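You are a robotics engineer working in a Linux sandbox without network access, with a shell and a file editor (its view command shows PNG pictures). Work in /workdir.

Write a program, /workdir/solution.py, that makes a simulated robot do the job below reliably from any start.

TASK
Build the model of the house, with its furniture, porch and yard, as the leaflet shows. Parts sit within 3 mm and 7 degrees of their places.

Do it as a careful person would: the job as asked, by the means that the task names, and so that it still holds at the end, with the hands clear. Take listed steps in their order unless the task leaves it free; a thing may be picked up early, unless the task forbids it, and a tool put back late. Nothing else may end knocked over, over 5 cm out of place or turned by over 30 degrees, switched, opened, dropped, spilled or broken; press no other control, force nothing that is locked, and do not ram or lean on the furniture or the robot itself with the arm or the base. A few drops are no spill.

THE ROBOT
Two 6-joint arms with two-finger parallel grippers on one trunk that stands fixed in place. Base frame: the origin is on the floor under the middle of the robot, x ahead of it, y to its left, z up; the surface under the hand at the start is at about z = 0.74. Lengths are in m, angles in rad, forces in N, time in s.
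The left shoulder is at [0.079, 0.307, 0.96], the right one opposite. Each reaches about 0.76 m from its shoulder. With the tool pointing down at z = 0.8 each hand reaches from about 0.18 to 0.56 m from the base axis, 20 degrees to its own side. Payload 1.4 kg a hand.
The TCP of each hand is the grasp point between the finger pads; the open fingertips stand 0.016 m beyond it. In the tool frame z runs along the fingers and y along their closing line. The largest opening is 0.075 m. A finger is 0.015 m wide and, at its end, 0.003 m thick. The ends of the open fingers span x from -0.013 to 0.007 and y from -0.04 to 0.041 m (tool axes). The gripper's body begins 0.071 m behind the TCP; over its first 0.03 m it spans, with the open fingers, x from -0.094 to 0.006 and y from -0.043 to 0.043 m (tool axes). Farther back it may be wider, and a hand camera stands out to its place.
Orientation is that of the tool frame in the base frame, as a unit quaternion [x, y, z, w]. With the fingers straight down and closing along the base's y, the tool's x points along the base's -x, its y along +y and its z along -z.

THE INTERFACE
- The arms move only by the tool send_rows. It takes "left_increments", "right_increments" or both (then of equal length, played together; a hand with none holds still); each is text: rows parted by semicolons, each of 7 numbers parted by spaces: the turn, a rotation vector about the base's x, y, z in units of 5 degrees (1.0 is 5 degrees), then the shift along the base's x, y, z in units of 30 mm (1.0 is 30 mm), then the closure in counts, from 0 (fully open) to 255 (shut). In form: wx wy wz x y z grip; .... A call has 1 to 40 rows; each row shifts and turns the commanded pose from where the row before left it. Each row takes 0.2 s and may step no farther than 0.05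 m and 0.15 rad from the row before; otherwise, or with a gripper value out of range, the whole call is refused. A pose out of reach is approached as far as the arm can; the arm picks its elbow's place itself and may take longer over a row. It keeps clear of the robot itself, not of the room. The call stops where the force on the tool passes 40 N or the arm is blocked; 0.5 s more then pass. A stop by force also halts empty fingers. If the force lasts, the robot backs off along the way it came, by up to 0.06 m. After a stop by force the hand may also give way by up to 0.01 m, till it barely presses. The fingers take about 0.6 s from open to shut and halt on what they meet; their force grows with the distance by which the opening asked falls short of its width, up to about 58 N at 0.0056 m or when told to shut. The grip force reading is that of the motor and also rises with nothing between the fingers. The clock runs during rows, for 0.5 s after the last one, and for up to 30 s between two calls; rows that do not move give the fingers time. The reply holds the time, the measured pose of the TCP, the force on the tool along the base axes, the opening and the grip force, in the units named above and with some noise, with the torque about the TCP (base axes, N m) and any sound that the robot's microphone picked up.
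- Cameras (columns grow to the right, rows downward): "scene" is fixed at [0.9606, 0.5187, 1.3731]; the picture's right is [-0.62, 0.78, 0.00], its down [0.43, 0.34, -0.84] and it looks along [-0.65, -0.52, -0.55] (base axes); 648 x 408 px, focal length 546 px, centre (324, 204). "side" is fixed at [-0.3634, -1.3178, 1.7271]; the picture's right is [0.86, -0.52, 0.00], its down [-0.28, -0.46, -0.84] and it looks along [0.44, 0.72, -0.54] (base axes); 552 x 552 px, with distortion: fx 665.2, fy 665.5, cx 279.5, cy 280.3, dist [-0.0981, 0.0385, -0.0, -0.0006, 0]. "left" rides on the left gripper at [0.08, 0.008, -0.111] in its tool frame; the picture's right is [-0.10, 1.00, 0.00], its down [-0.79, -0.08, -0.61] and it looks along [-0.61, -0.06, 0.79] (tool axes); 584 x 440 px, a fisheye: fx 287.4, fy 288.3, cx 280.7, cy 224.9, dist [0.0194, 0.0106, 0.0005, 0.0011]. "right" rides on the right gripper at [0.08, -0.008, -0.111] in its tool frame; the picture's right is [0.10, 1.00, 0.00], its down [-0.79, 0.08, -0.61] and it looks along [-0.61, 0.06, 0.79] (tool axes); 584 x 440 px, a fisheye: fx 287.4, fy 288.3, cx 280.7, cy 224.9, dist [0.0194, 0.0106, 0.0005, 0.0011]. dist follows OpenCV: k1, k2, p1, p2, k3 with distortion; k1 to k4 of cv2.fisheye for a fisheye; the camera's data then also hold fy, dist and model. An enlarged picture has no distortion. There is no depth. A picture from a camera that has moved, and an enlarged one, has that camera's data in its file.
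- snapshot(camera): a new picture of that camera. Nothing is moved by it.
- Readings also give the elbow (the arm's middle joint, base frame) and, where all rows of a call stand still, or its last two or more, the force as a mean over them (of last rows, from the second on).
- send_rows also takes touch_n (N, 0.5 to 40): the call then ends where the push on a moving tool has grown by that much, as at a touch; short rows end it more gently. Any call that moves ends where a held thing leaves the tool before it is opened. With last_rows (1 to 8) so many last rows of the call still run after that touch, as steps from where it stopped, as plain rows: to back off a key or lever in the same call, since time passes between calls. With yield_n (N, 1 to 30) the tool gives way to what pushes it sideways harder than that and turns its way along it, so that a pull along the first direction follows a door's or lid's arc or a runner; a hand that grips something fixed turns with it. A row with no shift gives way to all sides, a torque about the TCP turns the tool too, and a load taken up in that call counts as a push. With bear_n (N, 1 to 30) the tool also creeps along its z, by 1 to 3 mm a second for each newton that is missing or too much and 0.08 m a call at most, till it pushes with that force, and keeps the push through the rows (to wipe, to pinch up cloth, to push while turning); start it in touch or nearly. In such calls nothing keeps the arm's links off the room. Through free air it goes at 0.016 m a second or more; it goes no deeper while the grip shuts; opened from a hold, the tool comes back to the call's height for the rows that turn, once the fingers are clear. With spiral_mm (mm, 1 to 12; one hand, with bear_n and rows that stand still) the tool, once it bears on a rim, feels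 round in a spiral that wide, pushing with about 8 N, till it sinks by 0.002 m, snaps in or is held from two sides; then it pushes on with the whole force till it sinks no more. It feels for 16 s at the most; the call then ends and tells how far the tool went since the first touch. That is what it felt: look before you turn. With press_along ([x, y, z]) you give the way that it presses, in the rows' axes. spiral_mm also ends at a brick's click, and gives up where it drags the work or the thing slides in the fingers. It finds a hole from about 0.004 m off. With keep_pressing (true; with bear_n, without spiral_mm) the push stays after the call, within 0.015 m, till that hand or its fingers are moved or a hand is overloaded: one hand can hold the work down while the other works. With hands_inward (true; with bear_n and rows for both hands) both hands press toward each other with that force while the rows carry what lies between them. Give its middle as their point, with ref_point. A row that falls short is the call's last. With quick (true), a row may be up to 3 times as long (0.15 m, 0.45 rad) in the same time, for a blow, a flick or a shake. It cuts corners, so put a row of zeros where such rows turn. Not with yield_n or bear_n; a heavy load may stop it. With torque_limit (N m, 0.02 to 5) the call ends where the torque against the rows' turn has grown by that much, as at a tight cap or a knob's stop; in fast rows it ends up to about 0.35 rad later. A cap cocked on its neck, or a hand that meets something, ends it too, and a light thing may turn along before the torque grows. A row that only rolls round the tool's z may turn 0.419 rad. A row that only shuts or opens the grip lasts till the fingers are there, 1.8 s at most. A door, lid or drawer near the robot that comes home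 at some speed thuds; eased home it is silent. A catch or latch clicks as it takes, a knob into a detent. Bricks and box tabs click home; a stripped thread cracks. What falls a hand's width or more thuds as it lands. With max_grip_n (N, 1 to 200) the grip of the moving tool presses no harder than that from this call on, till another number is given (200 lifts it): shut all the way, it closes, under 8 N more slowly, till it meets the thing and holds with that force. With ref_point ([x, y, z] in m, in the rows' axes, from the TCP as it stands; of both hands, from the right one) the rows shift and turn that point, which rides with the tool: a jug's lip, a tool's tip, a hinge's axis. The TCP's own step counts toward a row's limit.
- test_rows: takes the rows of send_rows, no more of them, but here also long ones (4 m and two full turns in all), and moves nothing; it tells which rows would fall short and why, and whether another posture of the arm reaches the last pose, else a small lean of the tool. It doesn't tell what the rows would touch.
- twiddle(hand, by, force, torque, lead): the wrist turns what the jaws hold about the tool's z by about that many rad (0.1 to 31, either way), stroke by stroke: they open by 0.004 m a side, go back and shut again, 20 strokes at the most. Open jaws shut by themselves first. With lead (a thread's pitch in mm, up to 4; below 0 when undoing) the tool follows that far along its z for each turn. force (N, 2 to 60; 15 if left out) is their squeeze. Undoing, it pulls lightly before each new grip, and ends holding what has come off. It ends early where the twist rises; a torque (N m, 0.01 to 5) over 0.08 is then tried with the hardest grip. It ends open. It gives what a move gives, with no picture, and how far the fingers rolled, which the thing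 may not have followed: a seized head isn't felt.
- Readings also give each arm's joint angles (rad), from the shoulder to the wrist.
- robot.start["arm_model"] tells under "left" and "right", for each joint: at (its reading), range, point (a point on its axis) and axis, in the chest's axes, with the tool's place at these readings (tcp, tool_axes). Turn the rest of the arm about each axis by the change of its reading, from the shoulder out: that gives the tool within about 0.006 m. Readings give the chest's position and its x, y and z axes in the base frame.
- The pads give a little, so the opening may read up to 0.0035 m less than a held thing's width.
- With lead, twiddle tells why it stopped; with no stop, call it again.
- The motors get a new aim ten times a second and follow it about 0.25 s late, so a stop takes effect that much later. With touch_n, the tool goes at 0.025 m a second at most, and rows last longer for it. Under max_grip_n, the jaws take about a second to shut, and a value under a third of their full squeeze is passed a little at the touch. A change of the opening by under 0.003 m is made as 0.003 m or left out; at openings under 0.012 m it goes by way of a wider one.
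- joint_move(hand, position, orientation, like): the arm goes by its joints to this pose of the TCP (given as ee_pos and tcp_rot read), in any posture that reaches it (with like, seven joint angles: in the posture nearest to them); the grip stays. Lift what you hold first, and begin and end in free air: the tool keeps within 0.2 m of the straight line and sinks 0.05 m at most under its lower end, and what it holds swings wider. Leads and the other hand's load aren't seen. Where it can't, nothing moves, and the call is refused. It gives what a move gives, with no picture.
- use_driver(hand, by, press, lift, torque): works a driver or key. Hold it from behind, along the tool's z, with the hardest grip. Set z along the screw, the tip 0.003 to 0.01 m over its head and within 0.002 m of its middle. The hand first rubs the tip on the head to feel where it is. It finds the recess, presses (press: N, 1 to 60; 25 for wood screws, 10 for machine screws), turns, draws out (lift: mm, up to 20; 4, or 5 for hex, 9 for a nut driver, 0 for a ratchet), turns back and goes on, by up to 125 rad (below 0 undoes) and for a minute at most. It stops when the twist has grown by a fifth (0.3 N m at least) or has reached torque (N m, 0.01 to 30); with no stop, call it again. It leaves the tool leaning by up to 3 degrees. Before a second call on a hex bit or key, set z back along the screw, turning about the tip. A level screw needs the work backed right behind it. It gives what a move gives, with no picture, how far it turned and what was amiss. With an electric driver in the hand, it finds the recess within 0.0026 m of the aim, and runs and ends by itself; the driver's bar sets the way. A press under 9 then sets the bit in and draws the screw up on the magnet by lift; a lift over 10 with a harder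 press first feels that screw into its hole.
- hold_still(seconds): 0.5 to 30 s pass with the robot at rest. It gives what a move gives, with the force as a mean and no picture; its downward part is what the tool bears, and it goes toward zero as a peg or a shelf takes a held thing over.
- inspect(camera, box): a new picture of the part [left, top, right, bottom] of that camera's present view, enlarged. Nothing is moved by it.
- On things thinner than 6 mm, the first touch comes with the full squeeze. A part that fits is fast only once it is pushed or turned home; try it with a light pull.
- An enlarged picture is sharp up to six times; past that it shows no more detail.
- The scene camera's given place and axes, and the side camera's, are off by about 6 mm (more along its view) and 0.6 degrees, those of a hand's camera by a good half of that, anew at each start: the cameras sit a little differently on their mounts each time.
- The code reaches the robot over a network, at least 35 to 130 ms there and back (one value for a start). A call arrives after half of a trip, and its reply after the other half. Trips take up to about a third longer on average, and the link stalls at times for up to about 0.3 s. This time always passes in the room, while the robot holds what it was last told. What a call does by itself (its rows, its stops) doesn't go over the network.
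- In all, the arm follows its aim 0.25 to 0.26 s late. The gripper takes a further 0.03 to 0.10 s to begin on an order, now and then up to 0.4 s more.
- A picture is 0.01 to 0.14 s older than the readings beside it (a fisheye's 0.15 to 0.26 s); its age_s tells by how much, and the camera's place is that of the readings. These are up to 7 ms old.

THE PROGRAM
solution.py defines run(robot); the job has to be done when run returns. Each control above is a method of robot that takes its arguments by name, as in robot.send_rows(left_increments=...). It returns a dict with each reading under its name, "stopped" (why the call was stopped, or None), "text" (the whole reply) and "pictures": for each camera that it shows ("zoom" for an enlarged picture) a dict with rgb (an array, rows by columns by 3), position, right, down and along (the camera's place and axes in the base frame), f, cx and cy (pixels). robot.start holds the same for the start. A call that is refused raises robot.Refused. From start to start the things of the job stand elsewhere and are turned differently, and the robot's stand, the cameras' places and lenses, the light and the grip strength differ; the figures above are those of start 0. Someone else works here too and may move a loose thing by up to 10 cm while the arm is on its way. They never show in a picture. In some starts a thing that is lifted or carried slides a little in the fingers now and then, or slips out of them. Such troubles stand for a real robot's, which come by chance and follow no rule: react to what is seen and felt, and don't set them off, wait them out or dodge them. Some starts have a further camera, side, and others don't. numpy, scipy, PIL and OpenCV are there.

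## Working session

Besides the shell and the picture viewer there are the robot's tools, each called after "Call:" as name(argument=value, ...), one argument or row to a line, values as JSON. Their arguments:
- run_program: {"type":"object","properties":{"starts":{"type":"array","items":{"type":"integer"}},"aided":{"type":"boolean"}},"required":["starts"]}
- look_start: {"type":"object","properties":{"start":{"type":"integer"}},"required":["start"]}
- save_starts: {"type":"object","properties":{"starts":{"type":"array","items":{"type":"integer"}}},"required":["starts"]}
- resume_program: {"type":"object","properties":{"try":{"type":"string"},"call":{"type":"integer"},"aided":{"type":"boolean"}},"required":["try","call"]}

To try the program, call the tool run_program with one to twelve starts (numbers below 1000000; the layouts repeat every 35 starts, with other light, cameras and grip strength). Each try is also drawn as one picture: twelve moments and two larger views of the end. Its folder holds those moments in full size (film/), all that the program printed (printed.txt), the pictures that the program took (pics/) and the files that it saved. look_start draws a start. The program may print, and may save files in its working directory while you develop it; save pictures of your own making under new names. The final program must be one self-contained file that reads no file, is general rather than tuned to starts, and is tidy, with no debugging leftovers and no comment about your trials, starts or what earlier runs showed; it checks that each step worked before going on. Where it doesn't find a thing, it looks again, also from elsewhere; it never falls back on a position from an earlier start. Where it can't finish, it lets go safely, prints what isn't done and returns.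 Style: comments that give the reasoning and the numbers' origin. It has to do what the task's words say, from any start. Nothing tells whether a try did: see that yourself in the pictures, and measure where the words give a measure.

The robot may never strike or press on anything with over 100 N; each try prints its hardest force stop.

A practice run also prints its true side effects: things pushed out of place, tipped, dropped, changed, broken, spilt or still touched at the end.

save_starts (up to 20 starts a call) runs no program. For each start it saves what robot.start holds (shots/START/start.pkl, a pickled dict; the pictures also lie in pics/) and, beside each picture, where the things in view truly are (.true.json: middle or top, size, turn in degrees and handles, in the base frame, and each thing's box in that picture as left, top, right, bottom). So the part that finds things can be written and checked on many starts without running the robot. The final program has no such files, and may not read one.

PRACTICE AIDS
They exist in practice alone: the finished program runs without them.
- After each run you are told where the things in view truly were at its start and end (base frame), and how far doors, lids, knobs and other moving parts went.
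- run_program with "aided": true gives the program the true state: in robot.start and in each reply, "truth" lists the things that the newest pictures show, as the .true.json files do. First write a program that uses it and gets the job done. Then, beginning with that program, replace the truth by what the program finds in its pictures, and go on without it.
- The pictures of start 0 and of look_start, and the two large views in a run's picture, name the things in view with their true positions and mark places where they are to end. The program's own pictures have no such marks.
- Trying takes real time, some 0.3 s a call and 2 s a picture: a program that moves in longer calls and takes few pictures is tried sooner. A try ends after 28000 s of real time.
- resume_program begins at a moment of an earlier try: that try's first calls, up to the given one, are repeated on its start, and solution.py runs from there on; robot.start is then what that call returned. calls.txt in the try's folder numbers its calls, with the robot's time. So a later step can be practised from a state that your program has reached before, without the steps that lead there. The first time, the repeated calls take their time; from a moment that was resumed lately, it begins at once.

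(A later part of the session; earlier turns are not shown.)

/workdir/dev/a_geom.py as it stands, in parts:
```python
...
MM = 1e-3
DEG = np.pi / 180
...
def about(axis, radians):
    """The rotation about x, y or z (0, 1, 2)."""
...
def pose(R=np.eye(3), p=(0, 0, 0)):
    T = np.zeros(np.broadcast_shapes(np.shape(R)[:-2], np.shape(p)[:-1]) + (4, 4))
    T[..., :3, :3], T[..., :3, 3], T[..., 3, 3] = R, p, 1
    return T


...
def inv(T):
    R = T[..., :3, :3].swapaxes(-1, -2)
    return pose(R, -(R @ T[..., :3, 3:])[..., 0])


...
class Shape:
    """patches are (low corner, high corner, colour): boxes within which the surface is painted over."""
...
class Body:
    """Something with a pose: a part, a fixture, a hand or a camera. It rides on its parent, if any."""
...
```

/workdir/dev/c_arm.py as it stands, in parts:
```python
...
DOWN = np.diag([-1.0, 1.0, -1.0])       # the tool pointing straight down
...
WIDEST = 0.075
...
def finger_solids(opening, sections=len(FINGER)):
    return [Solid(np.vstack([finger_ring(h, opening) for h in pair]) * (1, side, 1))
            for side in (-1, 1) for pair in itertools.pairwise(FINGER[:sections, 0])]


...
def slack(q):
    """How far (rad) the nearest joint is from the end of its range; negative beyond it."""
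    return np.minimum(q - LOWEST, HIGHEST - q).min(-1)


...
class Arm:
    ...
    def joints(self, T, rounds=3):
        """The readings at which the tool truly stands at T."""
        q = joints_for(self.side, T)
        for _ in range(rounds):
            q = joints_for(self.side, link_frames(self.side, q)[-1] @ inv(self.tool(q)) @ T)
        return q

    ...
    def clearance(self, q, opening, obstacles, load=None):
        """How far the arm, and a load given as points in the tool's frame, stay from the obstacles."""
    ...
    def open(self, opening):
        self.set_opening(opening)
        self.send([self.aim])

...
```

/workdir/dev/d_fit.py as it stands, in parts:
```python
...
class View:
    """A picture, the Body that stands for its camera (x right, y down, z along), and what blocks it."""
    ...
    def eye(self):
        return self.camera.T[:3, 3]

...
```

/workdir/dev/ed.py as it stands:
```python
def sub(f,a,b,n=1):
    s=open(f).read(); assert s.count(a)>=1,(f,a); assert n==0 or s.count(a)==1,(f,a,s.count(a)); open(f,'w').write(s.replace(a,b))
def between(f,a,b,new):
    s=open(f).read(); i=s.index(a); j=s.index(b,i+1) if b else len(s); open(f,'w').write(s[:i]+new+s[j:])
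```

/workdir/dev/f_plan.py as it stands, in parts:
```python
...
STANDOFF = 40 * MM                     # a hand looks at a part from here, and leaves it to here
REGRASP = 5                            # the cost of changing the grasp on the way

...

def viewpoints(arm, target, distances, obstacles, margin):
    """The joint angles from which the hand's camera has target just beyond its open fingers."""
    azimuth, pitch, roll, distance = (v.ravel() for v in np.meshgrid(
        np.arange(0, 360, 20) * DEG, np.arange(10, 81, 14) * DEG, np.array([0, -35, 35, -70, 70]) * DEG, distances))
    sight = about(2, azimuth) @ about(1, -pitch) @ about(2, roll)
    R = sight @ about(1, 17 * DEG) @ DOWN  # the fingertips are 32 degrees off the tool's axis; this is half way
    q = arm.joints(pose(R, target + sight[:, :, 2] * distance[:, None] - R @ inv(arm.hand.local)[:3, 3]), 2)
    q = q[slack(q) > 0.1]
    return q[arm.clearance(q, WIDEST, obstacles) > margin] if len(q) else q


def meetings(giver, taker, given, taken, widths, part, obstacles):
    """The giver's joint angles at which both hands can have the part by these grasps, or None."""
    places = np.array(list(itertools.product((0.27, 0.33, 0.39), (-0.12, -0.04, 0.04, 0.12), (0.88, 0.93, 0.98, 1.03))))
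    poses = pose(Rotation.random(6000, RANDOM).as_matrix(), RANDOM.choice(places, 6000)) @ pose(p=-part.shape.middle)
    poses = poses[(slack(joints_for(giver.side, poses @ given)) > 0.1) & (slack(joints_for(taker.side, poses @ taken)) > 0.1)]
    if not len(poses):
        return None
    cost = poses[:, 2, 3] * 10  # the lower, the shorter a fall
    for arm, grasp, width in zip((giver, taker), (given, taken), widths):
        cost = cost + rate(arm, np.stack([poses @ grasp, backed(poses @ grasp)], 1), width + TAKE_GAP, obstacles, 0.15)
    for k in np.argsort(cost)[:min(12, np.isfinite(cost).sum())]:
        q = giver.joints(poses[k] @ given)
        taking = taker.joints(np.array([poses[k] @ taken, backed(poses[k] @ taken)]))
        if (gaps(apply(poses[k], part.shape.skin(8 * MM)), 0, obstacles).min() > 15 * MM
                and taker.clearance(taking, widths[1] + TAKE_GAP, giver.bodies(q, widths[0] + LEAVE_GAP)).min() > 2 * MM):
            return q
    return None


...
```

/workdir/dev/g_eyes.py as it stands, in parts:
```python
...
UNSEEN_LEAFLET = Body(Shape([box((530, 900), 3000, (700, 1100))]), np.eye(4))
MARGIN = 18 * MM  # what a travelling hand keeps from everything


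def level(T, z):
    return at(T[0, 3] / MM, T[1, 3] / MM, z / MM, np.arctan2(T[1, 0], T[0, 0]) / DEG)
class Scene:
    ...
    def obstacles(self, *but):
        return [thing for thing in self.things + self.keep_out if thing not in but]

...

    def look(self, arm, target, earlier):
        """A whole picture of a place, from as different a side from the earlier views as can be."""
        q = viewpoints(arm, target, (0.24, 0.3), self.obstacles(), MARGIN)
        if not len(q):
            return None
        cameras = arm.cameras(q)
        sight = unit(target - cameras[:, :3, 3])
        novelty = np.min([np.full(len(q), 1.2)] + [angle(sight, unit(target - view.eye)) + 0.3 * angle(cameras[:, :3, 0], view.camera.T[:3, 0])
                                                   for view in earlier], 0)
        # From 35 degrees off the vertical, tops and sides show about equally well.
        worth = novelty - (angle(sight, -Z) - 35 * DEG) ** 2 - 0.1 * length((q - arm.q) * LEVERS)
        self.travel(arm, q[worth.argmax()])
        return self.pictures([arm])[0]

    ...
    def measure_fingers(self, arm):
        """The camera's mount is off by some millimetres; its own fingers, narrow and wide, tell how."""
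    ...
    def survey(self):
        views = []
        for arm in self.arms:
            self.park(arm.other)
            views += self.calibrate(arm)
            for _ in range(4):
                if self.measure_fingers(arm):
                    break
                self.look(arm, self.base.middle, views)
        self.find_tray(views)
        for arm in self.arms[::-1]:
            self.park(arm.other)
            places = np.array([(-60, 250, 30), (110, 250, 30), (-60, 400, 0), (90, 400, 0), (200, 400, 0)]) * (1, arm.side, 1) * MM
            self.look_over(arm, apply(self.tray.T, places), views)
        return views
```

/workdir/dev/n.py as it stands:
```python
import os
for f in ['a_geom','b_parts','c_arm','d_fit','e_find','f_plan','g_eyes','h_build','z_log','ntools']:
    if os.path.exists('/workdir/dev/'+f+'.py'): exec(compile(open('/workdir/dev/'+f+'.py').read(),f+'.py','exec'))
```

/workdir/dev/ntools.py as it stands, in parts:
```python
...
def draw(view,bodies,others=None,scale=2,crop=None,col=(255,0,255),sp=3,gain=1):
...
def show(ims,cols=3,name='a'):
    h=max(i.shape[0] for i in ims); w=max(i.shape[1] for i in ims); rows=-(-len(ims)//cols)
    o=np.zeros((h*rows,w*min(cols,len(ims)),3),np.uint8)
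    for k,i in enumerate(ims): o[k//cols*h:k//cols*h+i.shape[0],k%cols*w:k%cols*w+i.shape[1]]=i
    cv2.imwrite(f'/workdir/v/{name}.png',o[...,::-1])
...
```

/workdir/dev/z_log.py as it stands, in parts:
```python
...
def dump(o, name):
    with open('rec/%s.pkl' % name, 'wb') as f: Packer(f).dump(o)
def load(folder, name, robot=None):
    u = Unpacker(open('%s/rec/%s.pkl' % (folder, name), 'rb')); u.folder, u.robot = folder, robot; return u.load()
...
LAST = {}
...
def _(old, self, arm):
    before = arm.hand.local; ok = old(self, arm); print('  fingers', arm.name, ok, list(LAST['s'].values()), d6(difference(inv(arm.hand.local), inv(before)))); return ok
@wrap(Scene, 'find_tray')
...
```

View /workdir/v/a.png

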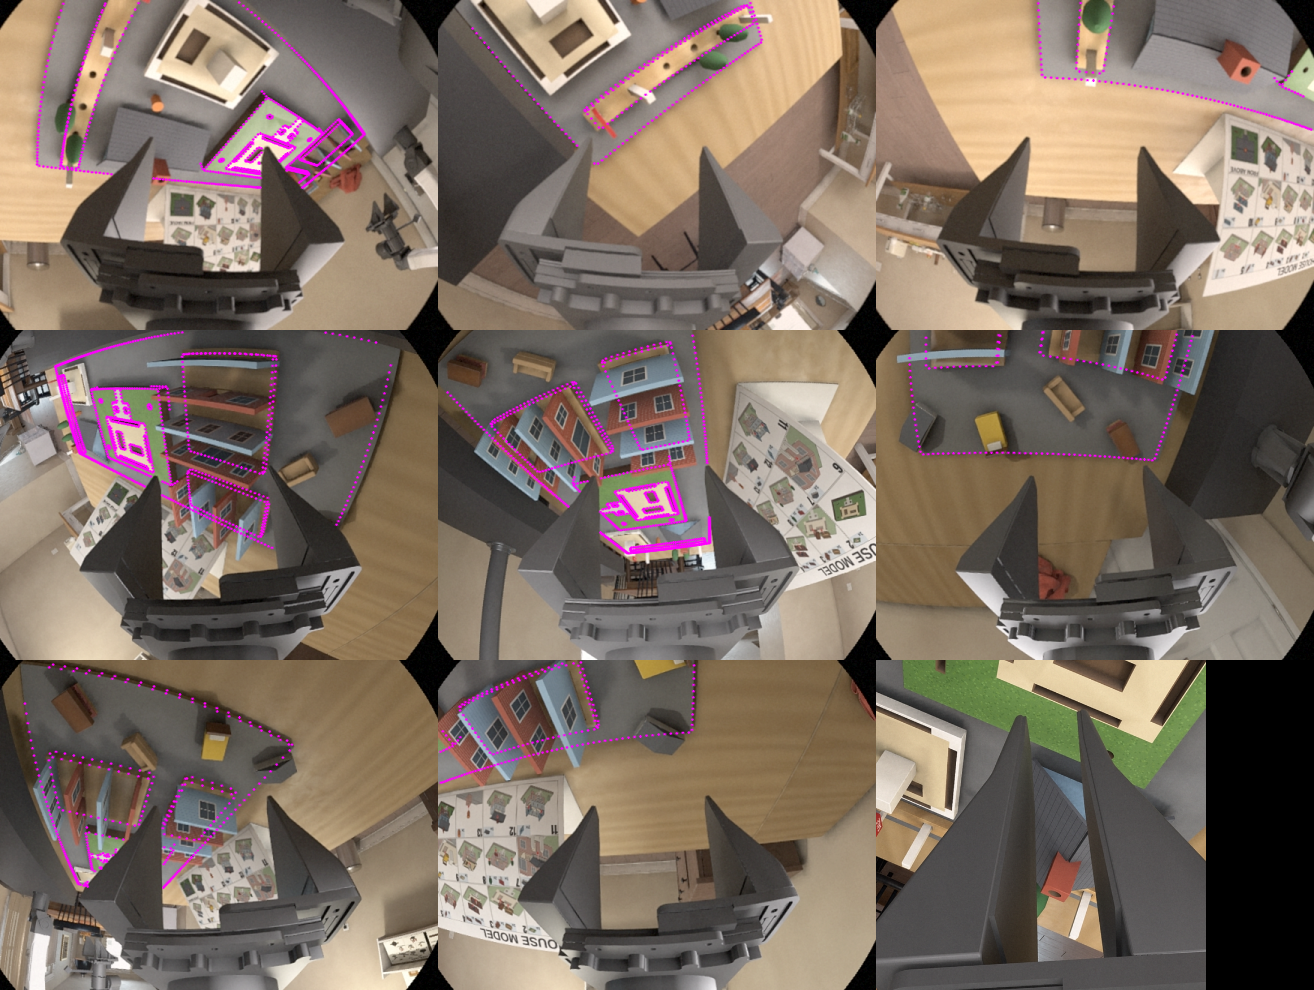

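```bash
cd /workdir/dev; python3 - <<'E'
from ed import *
between('f_plan.py','def viewpoints','def meetings','''def viewpoints(arm, target, distances, obstacles, bearing=CLEAR_VIEW):
    """The joint angles from which the hand's camera has target at this angle from the tool's axis."""
    azimuth, pitch, roll, distance = (v.ravel() for v in np.meshgrid(
        np.arange(0, 360, 20) * DEG, np.arange(10, 81, 14) * DEG, np.array([0, -35, 35, -70, 70]) * DEG, distances))
    sight = about(2, azimuth) @ about(1, -pitch) @ about(2, roll)
    R = sight @ about(1, bearing) @ DOWN
    q = arm.joints(pose(R, target + sight[:, :, 2] * distance[:, None] - R @ inv(arm.hand.local)[:3, 3]), 2)
    q = q[slack(q) > 0.1]
    return q[arm.clearance(q, WIDEST, obstacles) > MARGIN] if len(q) else q


''')
sub('f_plan.py','''REGRASP = 5 ''','''MARGIN = 18 * MM                       # what a travelling hand keeps from everything
# From its camera, a hand's fingers are seen between 30 and 55 degrees off the tool's axis.
CLEAR_VIEW, BEHIND_FINGERS = 18 * DEG, 42 * DEG
REGRASP = 5 ''')
sub('g_eyes.py','''MARGIN = 18 * MM  # what a travelling hand keeps from everything
''','')
sub('g_eyes.py','def look(self, arm, target, earlier):','def look(self, arm, target, earlier, bearing=CLEAR_VIEW):')
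sub('g_eyes.py','(0.24, 0.3), self.obstacles(), MARGIN)','(0.24, 0.3), self.obstacles(), bearing)')
sub('g_eyes.py','''            for _ in range(4):
                if self.measure_fingers(arm):
                    break
                self.look(arm, self.base.middle, views)
''','''            tried = []
            while len(tried) < 4:
                tried.append(self.look(arm, self.base.middle, tried, BEHIND_FINGERS))
                if self.measure_fingers(arm):
                    break
''')
sub('z_log.py',"list(LAST['s'].values())","np.array(list(LAST['s'].values()))")
sub('z_log.py',"before = arm.hand.local; ok","dump((self, arm), 'fingers_' + arm.name); before = arm.hand.local; ok")
E
./mk
```

```text
(no output)
```

Call:
run_program(
  starts=[37,41,45,54],
)

```text
start 37: the program ran to its end; ended at 171 s after 58 calls; force stops 0; side effects: none; picture: runs/014_start37/film.png
truly, at the start (base frame, m): model lawn base middle [0.315, -0.026, 0.76], turned 89.0 degrees; brick doorway wall middle [0.245, 0.2, 0.788], turned -90.0 degrees; long brick wall middle [0.335, 0.2, 0.788], turned -90.0 degrees; short brick wall middle [0.44, 0.135, 0.788], turned 0.0 degrees; short brick wall middle [0.44, 0.225, 0.788], turned 0.0 degrees; long blue wall middle [0.2, 0.2, 0.788], turned -90.0 degrees; long blue wall middle [0.29, 0.2, 0.788], turned -90.0 degrees; short blue wall middle [0.44, 0.18, 0.788], turned 0.0 degrees; short blue wall middle [0.44, 0.27, 0.788], turned 0.0 degrees; tiny dining table middle [0.245, 0.427, 0.753], turned 68.0 degrees; tiny sofa middle [0.316, 0.378, 0.764], turned -40.0 degrees; tiny bed middle [0.407, 0.44, 0.755], turned 161.0 degrees; porch column middle [0.47, -0.44, 0.785], turned -90.0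 degrees; porch column middle [0.26, -0.44, 0.785], turned -90.0 degrees; porch roof middle [0.507, 0.326, 0.761], turned 28.0 degrees; model tree middle [0.315, -0.44, 0.786], turned -90.0 degrees
truly, at the end (base frame, m): model lawn base middle [0.315, -0.026, 0.76], turned 89.0 degrees; brick doorway wall middle [0.245, 0.2, 0.788], turned -90.0 degrees; long brick wall middle [0.335, 0.2, 0.788], turned -90.0 degrees; short brick wall middle [0.44, 0.135, 0.788], turned 0.0 degrees; short brick wall middle [0.44, 0.225, 0.788], turned 0.0 degrees; long blue wall middle [0.2, 0.2, 0.788], turned -90.0 degrees; long blue wall middle [0.29, 0.2, 0.788], turned -90.0 degrees; short blue wall middle [0.44, 0.18, 0.788], turned 0.0 degrees; short blue wall middle [0.44, 0.27, 0.788], turned 0.0 degrees; tiny dining table middle [0.245, 0.427, 0.753], turned 68.0 degrees; tiny sofa middle [0.316, 0.378, 0.764], turned -40.0 degrees; tiny bed middle [0.407, 0.44, 0.755], turned 161.0 degrees; porch column middle [0.47, -0.44, 0.785], turned -90.0 degrees; porch column middle [0.26, -0.44, 0.785], turned -90.0 degrees; porch roof middle [0.507, 0.326, 0.761], turned 28.0 degrees; model tree middle [0.315, -0.44, 0.786], turned -90.0 degrees
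  base search 0.66 (312.2 -31.2 773.0 yaw 91.0 lean 1.2)
  base search 0.52 (306.3 -28.6 776.5 yaw 89.5 lean 1.0)
  m1 c3 pics[4] ok lawn_base 0.79 | cam[-0.2 -1.2 -1.5 -7.4  4.2 -3.2]
  base search 0.61 (311.4 -25.8 771.3 yaw 89.2 lean 1.1)
  m2 c5 pics[5] ok lawn_base 0.79 | cam[ 0.2  1.   0.2 -0.9 -4.4  2.5]
  base search 0.62 (308.7 -27.2 771.8 yaw 89.6 lean 0.9)
  m3 c7 pics[6] ok lawn_base 0.79 | cam[ 0.7  0.4 -0.  -0.7 -4.4 -0.5]
  base search 0.60 (304.7 -29.9 770.7 yaw 89.3 lean 0.7)
  m4 c9 pics[7] ok lawn_base 0.77 | cam[ 0.5 -0.   0.2  1.2 -1.   0.5]
  base search 0.64 (307.5 -28.9 771.1 yaw 89.6 lean 0.2)
  m5 c11 pics[8] ok lawn_base 0.78 | cam[ 0.   0.1 -0.1 -0.5  0.1 -0.1]
  fingers left True [0.48] [ 0.  -0.1  0.2  2.3  2.8 -1. ]
  base search 0.53 (313.7 -29.3 769.2 yaw 91.8 lean 0.6)
  m6 c20 pics[12] ok lawn_base 0.78 | cam[  0.5   0.3  -2.3 -13.4   0.4   0.5]
  base search 0.54 (308.7 -27.3 774.7 yaw 89.6 lean 0.7)
  m7 c22 pics[13] ok lawn_base 0.76 | cam[ 0.4 -0.5 -0.  -4.2 -2.8 -4.6]
  base search 0.62 (310.9 -30.1 772.1 yaw 89.2 lean 0.8)
  m8 c24 pics[14] ok lawn_base 0.77 | cam[ 0.5  0.4  0.3 -2.3 -0.3 -2.2]
  base search 0.65 (305.7 -30.6 771.3 yaw 89.3 lean 0.4)
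  m9 c26 pics[15] ok lawn_base 0.76 | cam[ 0.2  0.1  0.2  0.7  1.1 -0.2]
  base search 0.55 (305.7 -28.7 770.0 yaw 89.7 lean 0.6)
  m10 c29 pics[16] ok lawn_base 0.76 | cam[-0.2  0.  -0.1  0.5  1.4  0.9]
  fingers right True [0.5] [ 0.2 -0.6 -0.   0.2  1.   1.1]
  tray (326.0 -52.5 749.2 yaw 0.5 lean 0.0)
  m11 c37 pics[20] ok lawn_base 0.78 mat 0.68 | cam[ 0.3 -0.4 -0.2 -1.5  0.1 -2.3]
  m12 c39 pics[21] ok lawn_base 0.77 mat 0.67 | cam[ 0.2 -0.2  0.1  1.5  0.9 -0.4]
  m13 c41 pics[22] ok lawn_base 0.00 mat 0.64 | cam[ 0.1 -0.1  0.  -1.5  1.4  1.6]
  m14 c44 pics[23] ok lawn_base 0.70 mat 0.63 | cam[-0.  -0.2  0.  -0.2  0.   0.3]
  m15 c46 pics[24] ok lawn_base 0.00 mat 0.71 | cam[ 0.1 -0.5 -0.1  1.5 -0.3  1.3]
  m16 c49 pics[25] ok lawn_base 0.73 mat 0.51 | cam[-0.4 -0.4  0.3  1.9 -2.2 -1.8]
  m17 c52 pics[26] ok lawn_base 0.75 mat 0.51 | cam[-0.6  0.   0.   1.1  1.5 -1.8]
  m18 c54 pics[27] ok lawn_base 0.00 mat 0.50 | cam[-0.  -0.   0.   2.4 -0.2  0.6]
  m19 c56 pics[28] ok lawn_base 0.63 mat 0.55 | cam[-0.2  0.1 -0.2  0.4 -0.2 -1.4]
  m20 c58 pics[29] ok lawn_base 0.30 mat 0.46 | cam[ 0.1  0.   0.   0.6 -0.5 -0.9]
time 117.41652297973633 58

start 41: the program ran to its end; ended at 187 s after 67 calls; force stops 0; side effects: none; picture: runs/014_start41/film.png
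truly, at the start (base frame, m): model lawn base middle [0.359, -0.015, 0.76], turned -12.0 degrees; brick doorway wall middle [0.245, 0.2, 0.788], turned -90.0 degrees; long brick wall middle [0.335, 0.2, 0.788], turned -90.0 degrees; short brick wall middle [0.44, 0.135, 0.788], turned 0.0 degrees; short brick wall middle [0.44, 0.225, 0.788], turned 0.0 degrees; long blue wall middle [0.2, 0.2, 0.788], turned -90.0 degrees; long blue wall middle [0.29, 0.2, 0.788], turned -90.0 degrees; short blue wall middle [0.44, 0.18, 0.788], turned 0.0 degrees; short blue wall middle [0.44, 0.27, 0.788], turned 0.0 degrees; tiny dining table middle [0.241, 0.398, 0.764], turned -111.0 degrees; tiny sofa middle [0.491, 0.435, 0.755], turned 27.0 degrees; tiny bed middle [0.403, 0.306, 0.764], turned 85.0 degrees; porch column middle [0.47, -0.44, 0.785], turned -90.0 degrees; porch column middle [0.26, -0.44, 0.785], turned -90.0 degrees; porch roof middle [0.402, 0.38, 0.761], turned -43.0 degrees; model tree middle [0.315, -0.44, 0.786], turned -90.0 degrees
truly, at the end (base frame, m): model lawn base middle [0.359, -0.015, 0.76], turned -12.0 degrees; brick doorway wall middle [0.245, 0.2, 0.788], turned -90.0 degrees; long brick wall middle [0.335, 0.2, 0.788], turned -90.0 degrees; short brick wall middle [0.44, 0.135, 0.788], turned 0.0 degrees; short brick wall middle [0.44, 0.225, 0.788], turned 0.0 degrees; long blue wall middle [0.2, 0.2, 0.788], turned -90.0 degrees; long blue wall middle [0.29, 0.2, 0.788], turned -90.0 degrees; short blue wall middle [0.44, 0.18, 0.788], turned 0.0 degrees; short blue wall middle [0.44, 0.27, 0.788], turned 0.0 degrees; tiny dining table middle [0.241, 0.398, 0.764], turned -111.0 degrees; tiny sofa middle [0.491, 0.435, 0.755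], turned 27.0 degrees; tiny bed middle [0.403, 0.306, 0.764], turned 85.0 degrees; porch column middle [0.47, -0.44, 0.785], turned -90.0 degrees; porch column middle [0.26, -0.44, 0.785], turned -90.0 degrees; porch roof middle [0.402, 0.38, 0.761], turned -43.0 degrees; model tree middle [0.315, -0.44, 0.786], turned -90.0 degrees
  base search 0.58 (357.0 -27.4 778.8 yaw -14.5 lean 2.8)
  base search 0.61 (356.8 -13.6 767.0 yaw -12.4 lean 0.3)
  m1 c3 pics[4] ok lawn_base 0.80 | cam[ 2.8  0.2  2.1 -3.9 -0.6 -1.5]
  base search 0.73 (355.1 -14.4 770.4 yaw -12.2 lean 0.3)
  m2 c5 pics[5] ok lawn_base 0.81 | cam[ 0.3 -0.2 -0.1  0.7 -0.7  1.5]
  base search 0.60 (355.2 -12.9 769.6 yaw -12.4 lean 0.7)
  m3 c8 pics[6] ok lawn_base 0.79 | cam[-0.5 -0.5  0.1 -0.3  1.1  0.3]
  base search 0.58 (357.7 -12.4 771.5 yaw -12.0 lean 0.1)
  m4 c11 pics[7] ok lawn_base 0.78 | cam[ 0.1 -0.  -0.3 -0.1 -1.7 -0.2]
  base search 0.64 (355.4 -14.7 771.4 yaw -12.4 lean 0.2)
  m5 c13 pics[8] ok lawn_base 0.80 | cam[-0.  -0.   0.1  1.2  1.2 -0.4]
  fingers left True [0.49] [0.3 0.3 1.3 1.  4.  3.8]
  base search 0.59 (365.7 -8.8 766.7 yaw -12.2 lean 1.3)
  m6 c22 pics[12] ok lawn_base 0.81 | cam[ 1.3  0.3 -0.2 -8.2 -9.7  1. ]
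  base search 0.61 (363.6 -23.9 774.4 yaw -12.6 lean 0.6)
  m7 c24 pics[13] ok lawn_base 0.80 | cam[-0.3  0.6  0.2 -4.7 11.  -1.9]
  base search 0.60 (353.4 -17.0 768.5 yaw -12.6 lean 0.1)
  m8 c27 pics[14] ok lawn_base 0.80 | cam[ 0.2 -0.   0.2  3.6  2.9  2.3]
  base search 0.55 (357.2 -13.3 772.0 yaw -12.3 lean 0.0)
  m9 c29 pics[15] ok lawn_base 0.80 | cam[-0.   0.  -0.1 -0.3 -0.1 -0.9]
  base search 0.55 (357.5 -13.8 771.3 yaw -12.6 lean 0.3)
  m10 c31 pics[16] ok lawn_base 0.81 | cam[-0.1  0.1  0.1  0.3  0.8  0. ]
  fingers right False [0.35] [-0.7  0.8 -0.5  2.6 -5.9  3.8]
  fingers right True [0.47] [ 0.3 -0.1  0.1  3.2  0.9 -7.2]
  tray (330.2 -48.4 749.5 yaw 0.5 lean 0.0)
  m11 c47 pics[23] ok lawn_base 0.79 mat 0.69 | cam[ 0.4 -0.1  0.2  4.1  1.6 -1.4]
  m12 c50 pics[24] ok lawn_base 0.00 mat 0.66 | cam[-0.3  0.2  0.3 -0.6  2.1  0.5]
  m13 c52 pics[25] ok lawn_base 0.00 mat 0.76 | cam[ 0.1  0.2  0.5  2.9  0.6 -0.4]
  m14 c54 pics[26] ok lawn_base 0.57 mat 0.67 | cam[ 0.2  0.3  0.3 -0.6  1.  -1.1]
  m15 c56 pics[27] ok lawn_base 0.62 mat 0.71 | cam[-0.1  0.2 -0.   0.9  1.1 -0. ]
  m16 c59 pics[28] ok lawn_base 0.78 mat 0.59 | cam[-0.4  0.3  0.1  1.4  0.4 -2.8]
  m17 c61 pics[29] ok lawn_base 0.76 mat 0.49 | cam[ 0.1  0.2  0.2  1.1  1.5 -0.2]
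  m18 c63 pics[30] ok lawn_base 0.00 mat 0.56 | cam[ 0.   0.4  0.6 -1.3  0.7 -0.1]
  m19 c65 pics[31] ok lawn_base 0.67 mat 0.61 | cam[-0.4  0.6  0.3 -0.6  0.4 -2.4]
  m20 c67 pics[32] ok lawn_base 0.68 mat 0.51 | cam[-0.4  0.4  0.5 -1.   0.9 -0.3]
time 126.10319685935974 67

start 45: the program ran to its end; ended at 187 s after 64 calls; force stops 0; side effects: none; picture: runs/014_start45/film.png
truly, at the start (base frame, m): model lawn base middle [0.445, -0.1, 0.76], turned -90.0 degrees; brick doorway wall middle [0.345, 0.15, 0.788], turned -90.0 degrees; long brick wall middle [0.435, 0.15, 0.788], turned -90.0 degrees; short brick wall middle [0.54, 0.085, 0.788], turned 0.0 degrees; short brick wall middle [0.54, 0.175, 0.788], turned 0.0 degrees; long blue wall middle [0.3, 0.15, 0.788], turned -90.0 degrees; long blue wall middle [0.39, 0.15, 0.788], turned -90.0 degrees; short blue wall middle [0.54, 0.13, 0.788], turned 0.0 degrees; short blue wall middle [0.54, 0.22, 0.788], turned 0.0 degrees; tiny dining table middle [0.315, 0.285, 0.764], turned -90.0 degrees; tiny sofa middle [0.379, 0.359, 0.761], turned -97.0 degrees; tiny bed middle [0.585, 0.38, 0.755], turned -50.0 degrees; porch column middle [0.57, -0.49, 0.785], turned -90.0 degrees; porch column middle [0.36, -0.49, 0.785], turned -90.0 degrees; porch roof middle [0.608, 0.265, 0.761], turned -36.0 degrees; model tree middle [0.418, -0.46, 0.782], turned 0.0 degrees
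truly, at the end (base frame, m): model lawn base middle [0.445, -0.1, 0.76], turned -90.0 degrees; brick doorway wall middle [0.345, 0.15, 0.788], turned -90.0 degrees; long brick wall middle [0.435, 0.15, 0.788], turned -90.0 degrees; short brick wall middle [0.54, 0.085, 0.788], turned 0.0 degrees; short brick wall middle [0.54, 0.175, 0.788], turned 0.0 degrees; long blue wall middle [0.3, 0.15, 0.788], turned -90.0 degrees; long blue wall middle [0.39, 0.15, 0.788], turned -90.0 degrees; short blue wall middle [0.54, 0.13, 0.788], turned 0.0 degrees; short blue wall middle [0.54, 0.22, 0.788], turned 0.0 degrees; tiny dining table middle [0.315, 0.285, 0.764], turned -90.0 degrees; tiny sofa middle [0.379, 0.359, 0.761], turned -97.0 degrees; tiny bed middle [0.585, 0.38, 0.755], turned -50.0 degrees; porch column middle [0.57, -0.49, 0.785], turned -90.0 degrees; porch column middle [0.36, -0.49, 0.785], turned -90.0 degrees; porch roof middle [0.608, 0.265, 0.761], turned -36.0 degrees; model tree middle [0.418, -0.46, 0.782], turned 0.0 degrees
  base search 0.65 (441.5 -106.2 770.2 yaw -91.4 lean 0.8)
  base search 0.20 (373.9 -56.0 773.0 yaw -103.4 lean 1.7)
  m1 c3 pics[4] ok lawn_base 0.81 | cam[ 0.3 -0.8  0.  -3.3 -1.2 -0.8]
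  base search 0.59 (446.5 -100.0 771.0 yaw -91.2 lean 0.8)
  m2 c5 pics[5] ok lawn_base 0.80 | cam[-0.8 -0.2 -0.2 -6.1 -2.5  0.2]
  base search 0.64 (442.2 -103.3 769.8 yaw -91.1 lean 0.2)
  m3 c7 pics[6] ok lawn_base 0.80 | cam[-0.1  0.1 -0.2  0.3 -2.4  0.8]
  base search 0.64 (442.7 -105.5 771.8 yaw -91.4 lean 0.1)
  m4 c9 pics[7] ok lawn_base 0.80 | cam[ 0.1  0.  -0.1 -0.7 -0.9 -0.5]
  base search 0.64 (441.5 -106.4 771.7 yaw -91.3 lean 0.1)
  m5 c11 pics[8] ok lawn_base 0.80 | cam[ 0.  -0.  -0.  -0.   0.2 -0.6]
  fingers left False [0.33] [ 0.2 -0.6  0.3  8.9  4.3 -9. ]
  fingers left True [0.46] [-0.  -0.1  0.1 -4.7 -0.4  7.7]
  base search 0.51 (448.2 -100.0 763.3 yaw -90.4 lean 1.9)
  m6 c28 pics[15] ok lawn_base 0.80 | cam[  1.7  -0.8  -1.  -11.9 -10.5   1.9]
  base search 0.59 (446.3 -108.0 778.5 yaw -91.5 lean 2.0)
  m7 c30 pics[16] ok lawn_base 0.79 | cam[-0.9  1.7  0.1  1.6  5.  -5.1]
  base search 0.59 (440.3 -108.9 769.7 yaw -91.7 lean 0.2)
  m8 c33 pics[17] ok lawn_base 0.79 | cam[ 0.1 -0.2  0.3  1.   2.5  1.2]
  base search 0.57 (441.2 -106.4 771.6 yaw -91.5 lean 0.3)
  m9 c35 pics[18] ok lawn_base 0.77 | cam[-0.3  0.   0.1  0.4  1.2 -0.6]
  base search 0.59 (442.4 -106.9 771.2 yaw -91.5 lean 0.2)
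  m10 c37 pics[19] ok lawn_base 0.78 | cam[-0.1  0.1  0.1 -0.5  0.6  0.1]
  fingers right True [0.47] [ 0.2 -0.8  0.2  5.2 -0.8 -3.2]
  tray (431.2 -105.3 749.2 yaw -1.2 lean 0.0)
  m11 c46 pics[23] ok lawn_base 0.79 mat 0.67 | cam[ 0.6 -0.4  0.1  4.1  0.4 -2.5]
  m12 c49 pics[24] ok lawn_base 0.75 mat 0.67 | cam[ 0.2  0.2  0.1  1.8 -1.2 -0.1]
  m13 c51 pics[25] ok lawn_base 0.81 mat 0.64 | cam[-0.1 -0.1 -0.  -0.1  0.6  0.2]
  m14 c53 pics[26] ok lawn_base 0.00 mat 0.66 | cam[-0.   0.   0.4 -0.3  1.4  1.8]
  m15 c56 pics[27] ok lawn_base 0.78 mat 0.58 | cam[-0.6  0.2  0.3  0.5 -0.3 -0.7]
  m16 c58 pics[28] ok lawn_base 0.75 mat 0.51 | cam[ 0.1  0.2  0.3 -0.5  0.6 -0.7]
  m17 c60 pics[29] ok lawn_base 0.73 mat 0.52 | cam[ 0.3 -0.2  0.2 -0.8  0.4  1.1]
  m18 c62 pics[30] ok lawn_base 0.00 mat 0.55 | cam[ 0.2  0.1  0.2  1.6 -0.1 -1. ]
  m19 c64 pics[31] ok lawn_base 0.27 mat 0.48 | cam[-0.   0.2  0.1  1.6 -0.1 -1. ]
time 122.20704770088196 64

start 54: the program ran to its end; ended at 187 s after 62 calls; force stops 0; side effects: none; picture: runs/014_start54/film.png
truly, at the start (base frame, m): model lawn base middle [0.367, -0.028, 0.76], turned 175.0 degrees; brick doorway wall middle [0.245, 0.2, 0.788], turned -90.0 degrees; long brick wall middle [0.335, 0.2, 0.788], turned -90.0 degrees; short brick wall middle [0.44, 0.135, 0.788], turned 0.0 degrees; short brick wall middle [0.44, 0.225, 0.788], turned 0.0 degrees; long blue wall middle [0.2, 0.2, 0.788], turned -90.0 degrees; long blue wall middle [0.29, 0.2, 0.788], turned -90.0 degrees; short blue wall middle [0.44, 0.18, 0.788], turned 0.0 degrees; short blue wall middle [0.44, 0.27, 0.788], turned 0.0 degrees; tiny dining table middle [0.215, 0.335, 0.764], turned -90.0 degrees; tiny sofa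 middle [0.501, 0.434, 0.752], turned 173.0 degrees; tiny bed middle [0.409, 0.387, 0.764], turned -156.0 degrees; porch column middle [0.47, -0.44, 0.785], turned -90.0 degrees; porch column middle [0.26, -0.44, 0.785], turned -90.0 degrees; porch roof middle [0.488, 0.348, 0.761], turned -153.0 degrees; model tree middle [0.309, -0.408, 0.782], turned 80.0 degrees
truly, at the end (base frame, m): model lawn base middle [0.367, -0.028, 0.76], turned 175.0 degrees; brick doorway wall middle [0.245, 0.2, 0.788], turned -90.0 degrees; long brick wall middle [0.335, 0.2, 0.788], turned -90.0 degrees; short brick wall middle [0.44, 0.135, 0.788], turned 0.0 degrees; short brick wall middle [0.44, 0.225, 0.788], turned 0.0 degrees; long blue wall middle [0.2, 0.2, 0.788], turned -90.0 degrees; long blue wall middle [0.29, 0.2, 0.788], turned -90.0 degrees; short blue wall middle [0.44, 0.18, 0.788], turned 0.0 degrees; short blue wall middle [0.44, 0.27, 0.788], turned 0.0 degrees; tiny dining table middle [0.215, 0.335, 0.764], turned -90.0 degrees; tiny sofa middle [0.501, 0.434, 0.752], turned 173.0 degrees; tiny bed middle [0.409, 0.387, 0.764], turned -156.0 degrees; porch column middle [0.47, -0.44, 0.785], turned -90.0 degrees; porch column middle [0.26, -0.44, 0.785], turned -90.0 degrees; porch roof middle [0.488, 0.348, 0.761], turned -153.0 degrees; model tree middle [0.309, -0.408, 0.782], turned 80.0 degrees
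  base search 0.59 (368.6 -27.3 771.1 yaw 172.6 lean 1.3)
  base search 0.28 (226.2 -292.2 749.5 yaw -90.5 lean 2.8)
  m1 c3 pics[4] ok lawn_base 0.78 | cam[-0.6  1.2 -0.   5.1  2.4  0.5]
  base search 0.61 (375.2 -30.6 773.6 yaw 172.6 lean 0.2)
  m2 c5 pics[5] ok lawn_base 0.78 | cam[-0.   0.1 -0.  -6.   3.4 -2.6]
  base search 0.58 (369.3 -25.1 773.7 yaw 172.6 lean 1.5)
  m3 c7 pics[6] ok lawn_base 0.79 | cam[-0.7 -1.2 -0.  -5.4  0.7 -5.5]
  base search 0.57 (366.2 -29.0 770.6 yaw 172.4 lean 0.4)
  m4 c9 pics[7] ok lawn_base 0.79 | cam[-0.1 -0.2  0.1  1.2  2.  -0. ]
  base search 0.55 (368.2 -26.0 770.8 yaw 172.7 lean 0.3)
  m5 c12 pics[8] ok lawn_base 0.78 | cam[-0.1 -0.  -0.1  0.2 -0.6  0.2]
  fingers left True [0.54] [ 0.3 -0.6  0.3 -1.   0.1  0.3]
  base search 0.48 (353.7 -29.5 766.7 yaw 175.8 lean 3.8)
  m6 c23 pics[12] ok lawn_base 0.81 | cam[-0.9 -3.7 -3.2 -8.5 10.7  0.9]
  base search 0.52 (370.3 -29.3 773.6 yaw 172.5 lean 0.2)
  m7 c25 pics[13] ok lawn_base 0.79 | cam[-0.2  0.1  0.  -1.5  2.5 -2.7]
  base search 0.58 (372.4 -33.5 771.6 yaw 172.3 lean 0.2)
  m8 c27 pics[14] ok lawn_base 0.81 | cam[ 0.1 -0.2  0.3 -3.8  6.1 -0.6]
  base search 0.59 (367.9 -26.8 770.6 yaw 172.6 lean 0.1)
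  m9 c29 pics[15] ok lawn_base 0.81 | cam[-0.1 -0.  -0.   0.5 -0.1  0.4]
  base search 0.55 (368.3 -28.5 771.8 yaw 172.6 lean 0.2)
  m10 c32 pics[16] ok lawn_base 0.80 | cam[ 0.1  0.  -0.   0.4  0.8 -0.6]
  fingers right True [0.48] [-0.6 -0.3 -0.6 -2.1 -3.3 -2.7]
  tray (335.3 -47.6 749.4 yaw -2.9 lean 0.0)
  m11 c42 pics[20] ok lawn_base 0.80 mat 0.63 | cam[ 0.6  0.1 -0.  -1.2  1.4 -4.3]
  m12 c44 pics[21] ok lawn_base 0.81 mat 0.74 | cam[-0.2  0.   0.   1.   2.3 -0.1]
  m13 c46 pics[22] ok lawn_base 0.00 mat 0.63 | cam[-0.3  0.2  0.2 -0.3  0.9  0.4]
  m14 c48 pics[23] ok lawn_base 0.70 mat 0.67 | cam[ 0.2  0.1 -0.1 -1.3 -2.1 -1.8]
  m15 c50 pics[24] ok lawn_base 0.73 mat 0.70 | cam[ 0.1  0.  -0.2  1.1  0.3 -0.4]
  m16 c53 pics[25] ok lawn_base 0.76 mat 0.49 | cam[ 0.  -0.1  0.4 -1.7 -2.2  1.2]
  m17 c56 pics[26] ok lawn_base 0.77 mat 0.47 | cam[-0.   0.   0.2  0.6 -0.8  0.2]
  m18 c58 pics[27] ok lawn_base 0.00 mat 0.47 | cam[-0.3  0.1 -0.2 -1.   1.  -0.4]
  m19 c60 pics[28] ok lawn_base 0.65 mat 0.49 | cam[-0.2 -0.1 -0.2  0.9 -0.9 -0.1]
  m20 c62 pics[29] ok lawn_base 0.58 mat 0.41 | cam[-0.2 -0.1  0.   1.  -1.5 -0.9]
time 122.04028940200806 62
```

```bash
cd /workdir/dev; cat > v2.py <<'E'
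exec(open('n.py').read())
def finger_pics(F):
    mv=pickle.load(open(F+'/rec/moves.pkl','rb')); J=sorted(glob.glob(F+'/pics/*.json'))[4:]; out=[]; k=0
    for n,kw,r in mv:
        if n=='send_rows': last=r
        else:
            if n=='inspect':
                j=json.load(open(J[k])); j['rgb']=cv2.imread(J[k][:-4]+'png')[...,::-1].copy(); out.append((kw['camera'],last[kw['camera']+'_opening'],j))
            k+=1
    return out
if __name__=='__main__':
  ims=[]
  for s,h in ((45,'left'),(41,'right'),(54,'left')):
    F='/workdir/runs/014_start%d'%s; sc,views=load(F,'survey'); arm=[a for a in sc.arms if a.name==h][0]
    for c,op,p in [x for x in finger_pics(F) if x[0]==h][-2:]:
        v=View(p,Body(None,np.eye(4))); b=Body(Shape(finger_solids(op/MM,5)),arm.hand.local); print(op,p['f'],v.size)
        ims.append(draw(v,[b],scale=.9,sp=8,gain=1.4))
  show([ims[i] for i in (0,2,4,1,3,5)],3)
E
python3 v2.py; cat ../runs/014_start45/pics/*zoom*.json | head -c 600
```

```text
0.0138 973.3 [584 584]
0.0749 532.0 [584 584]
0.0144 873.7 [584 584]
0.0749 482.7 [584 584]
0.0141 879.6 [584 584]
0.0751 492.5 [584 584]
{"position": [0.4403, -0.0482, 1.0537], "right": [0.4454, -0.8918, 0.0802], "down": [-0.8942, -0.4475, -0.0103], "along": [0.045, -0.067, -0.9968], "f": 884.4, "cx": 296.1, "cy": 202.9, "age_s": 0.222}{"position": [0.4405, -0.0481, 1.052], "right": [0.4434, -0.8928, 0.0796], "down": [-0.8952, -0.4455, -0.0098], "along": [0.0443, -0.0669, -0.9968], "f": 538.1, "cx": 302.5, "cy": 235.3, "age_s": 0.238}{"position": [0.472, -0.0551, 1.0541], "right": [0.3543, -0.9348, 0.0224], "down": [-0.9326, -0.3514, 0.0818], "along": [-0.0685, -0.0499, -0.9964], "f": 973.3, "cx": 319.4, "cy": 203.1, "age_s": 0
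```

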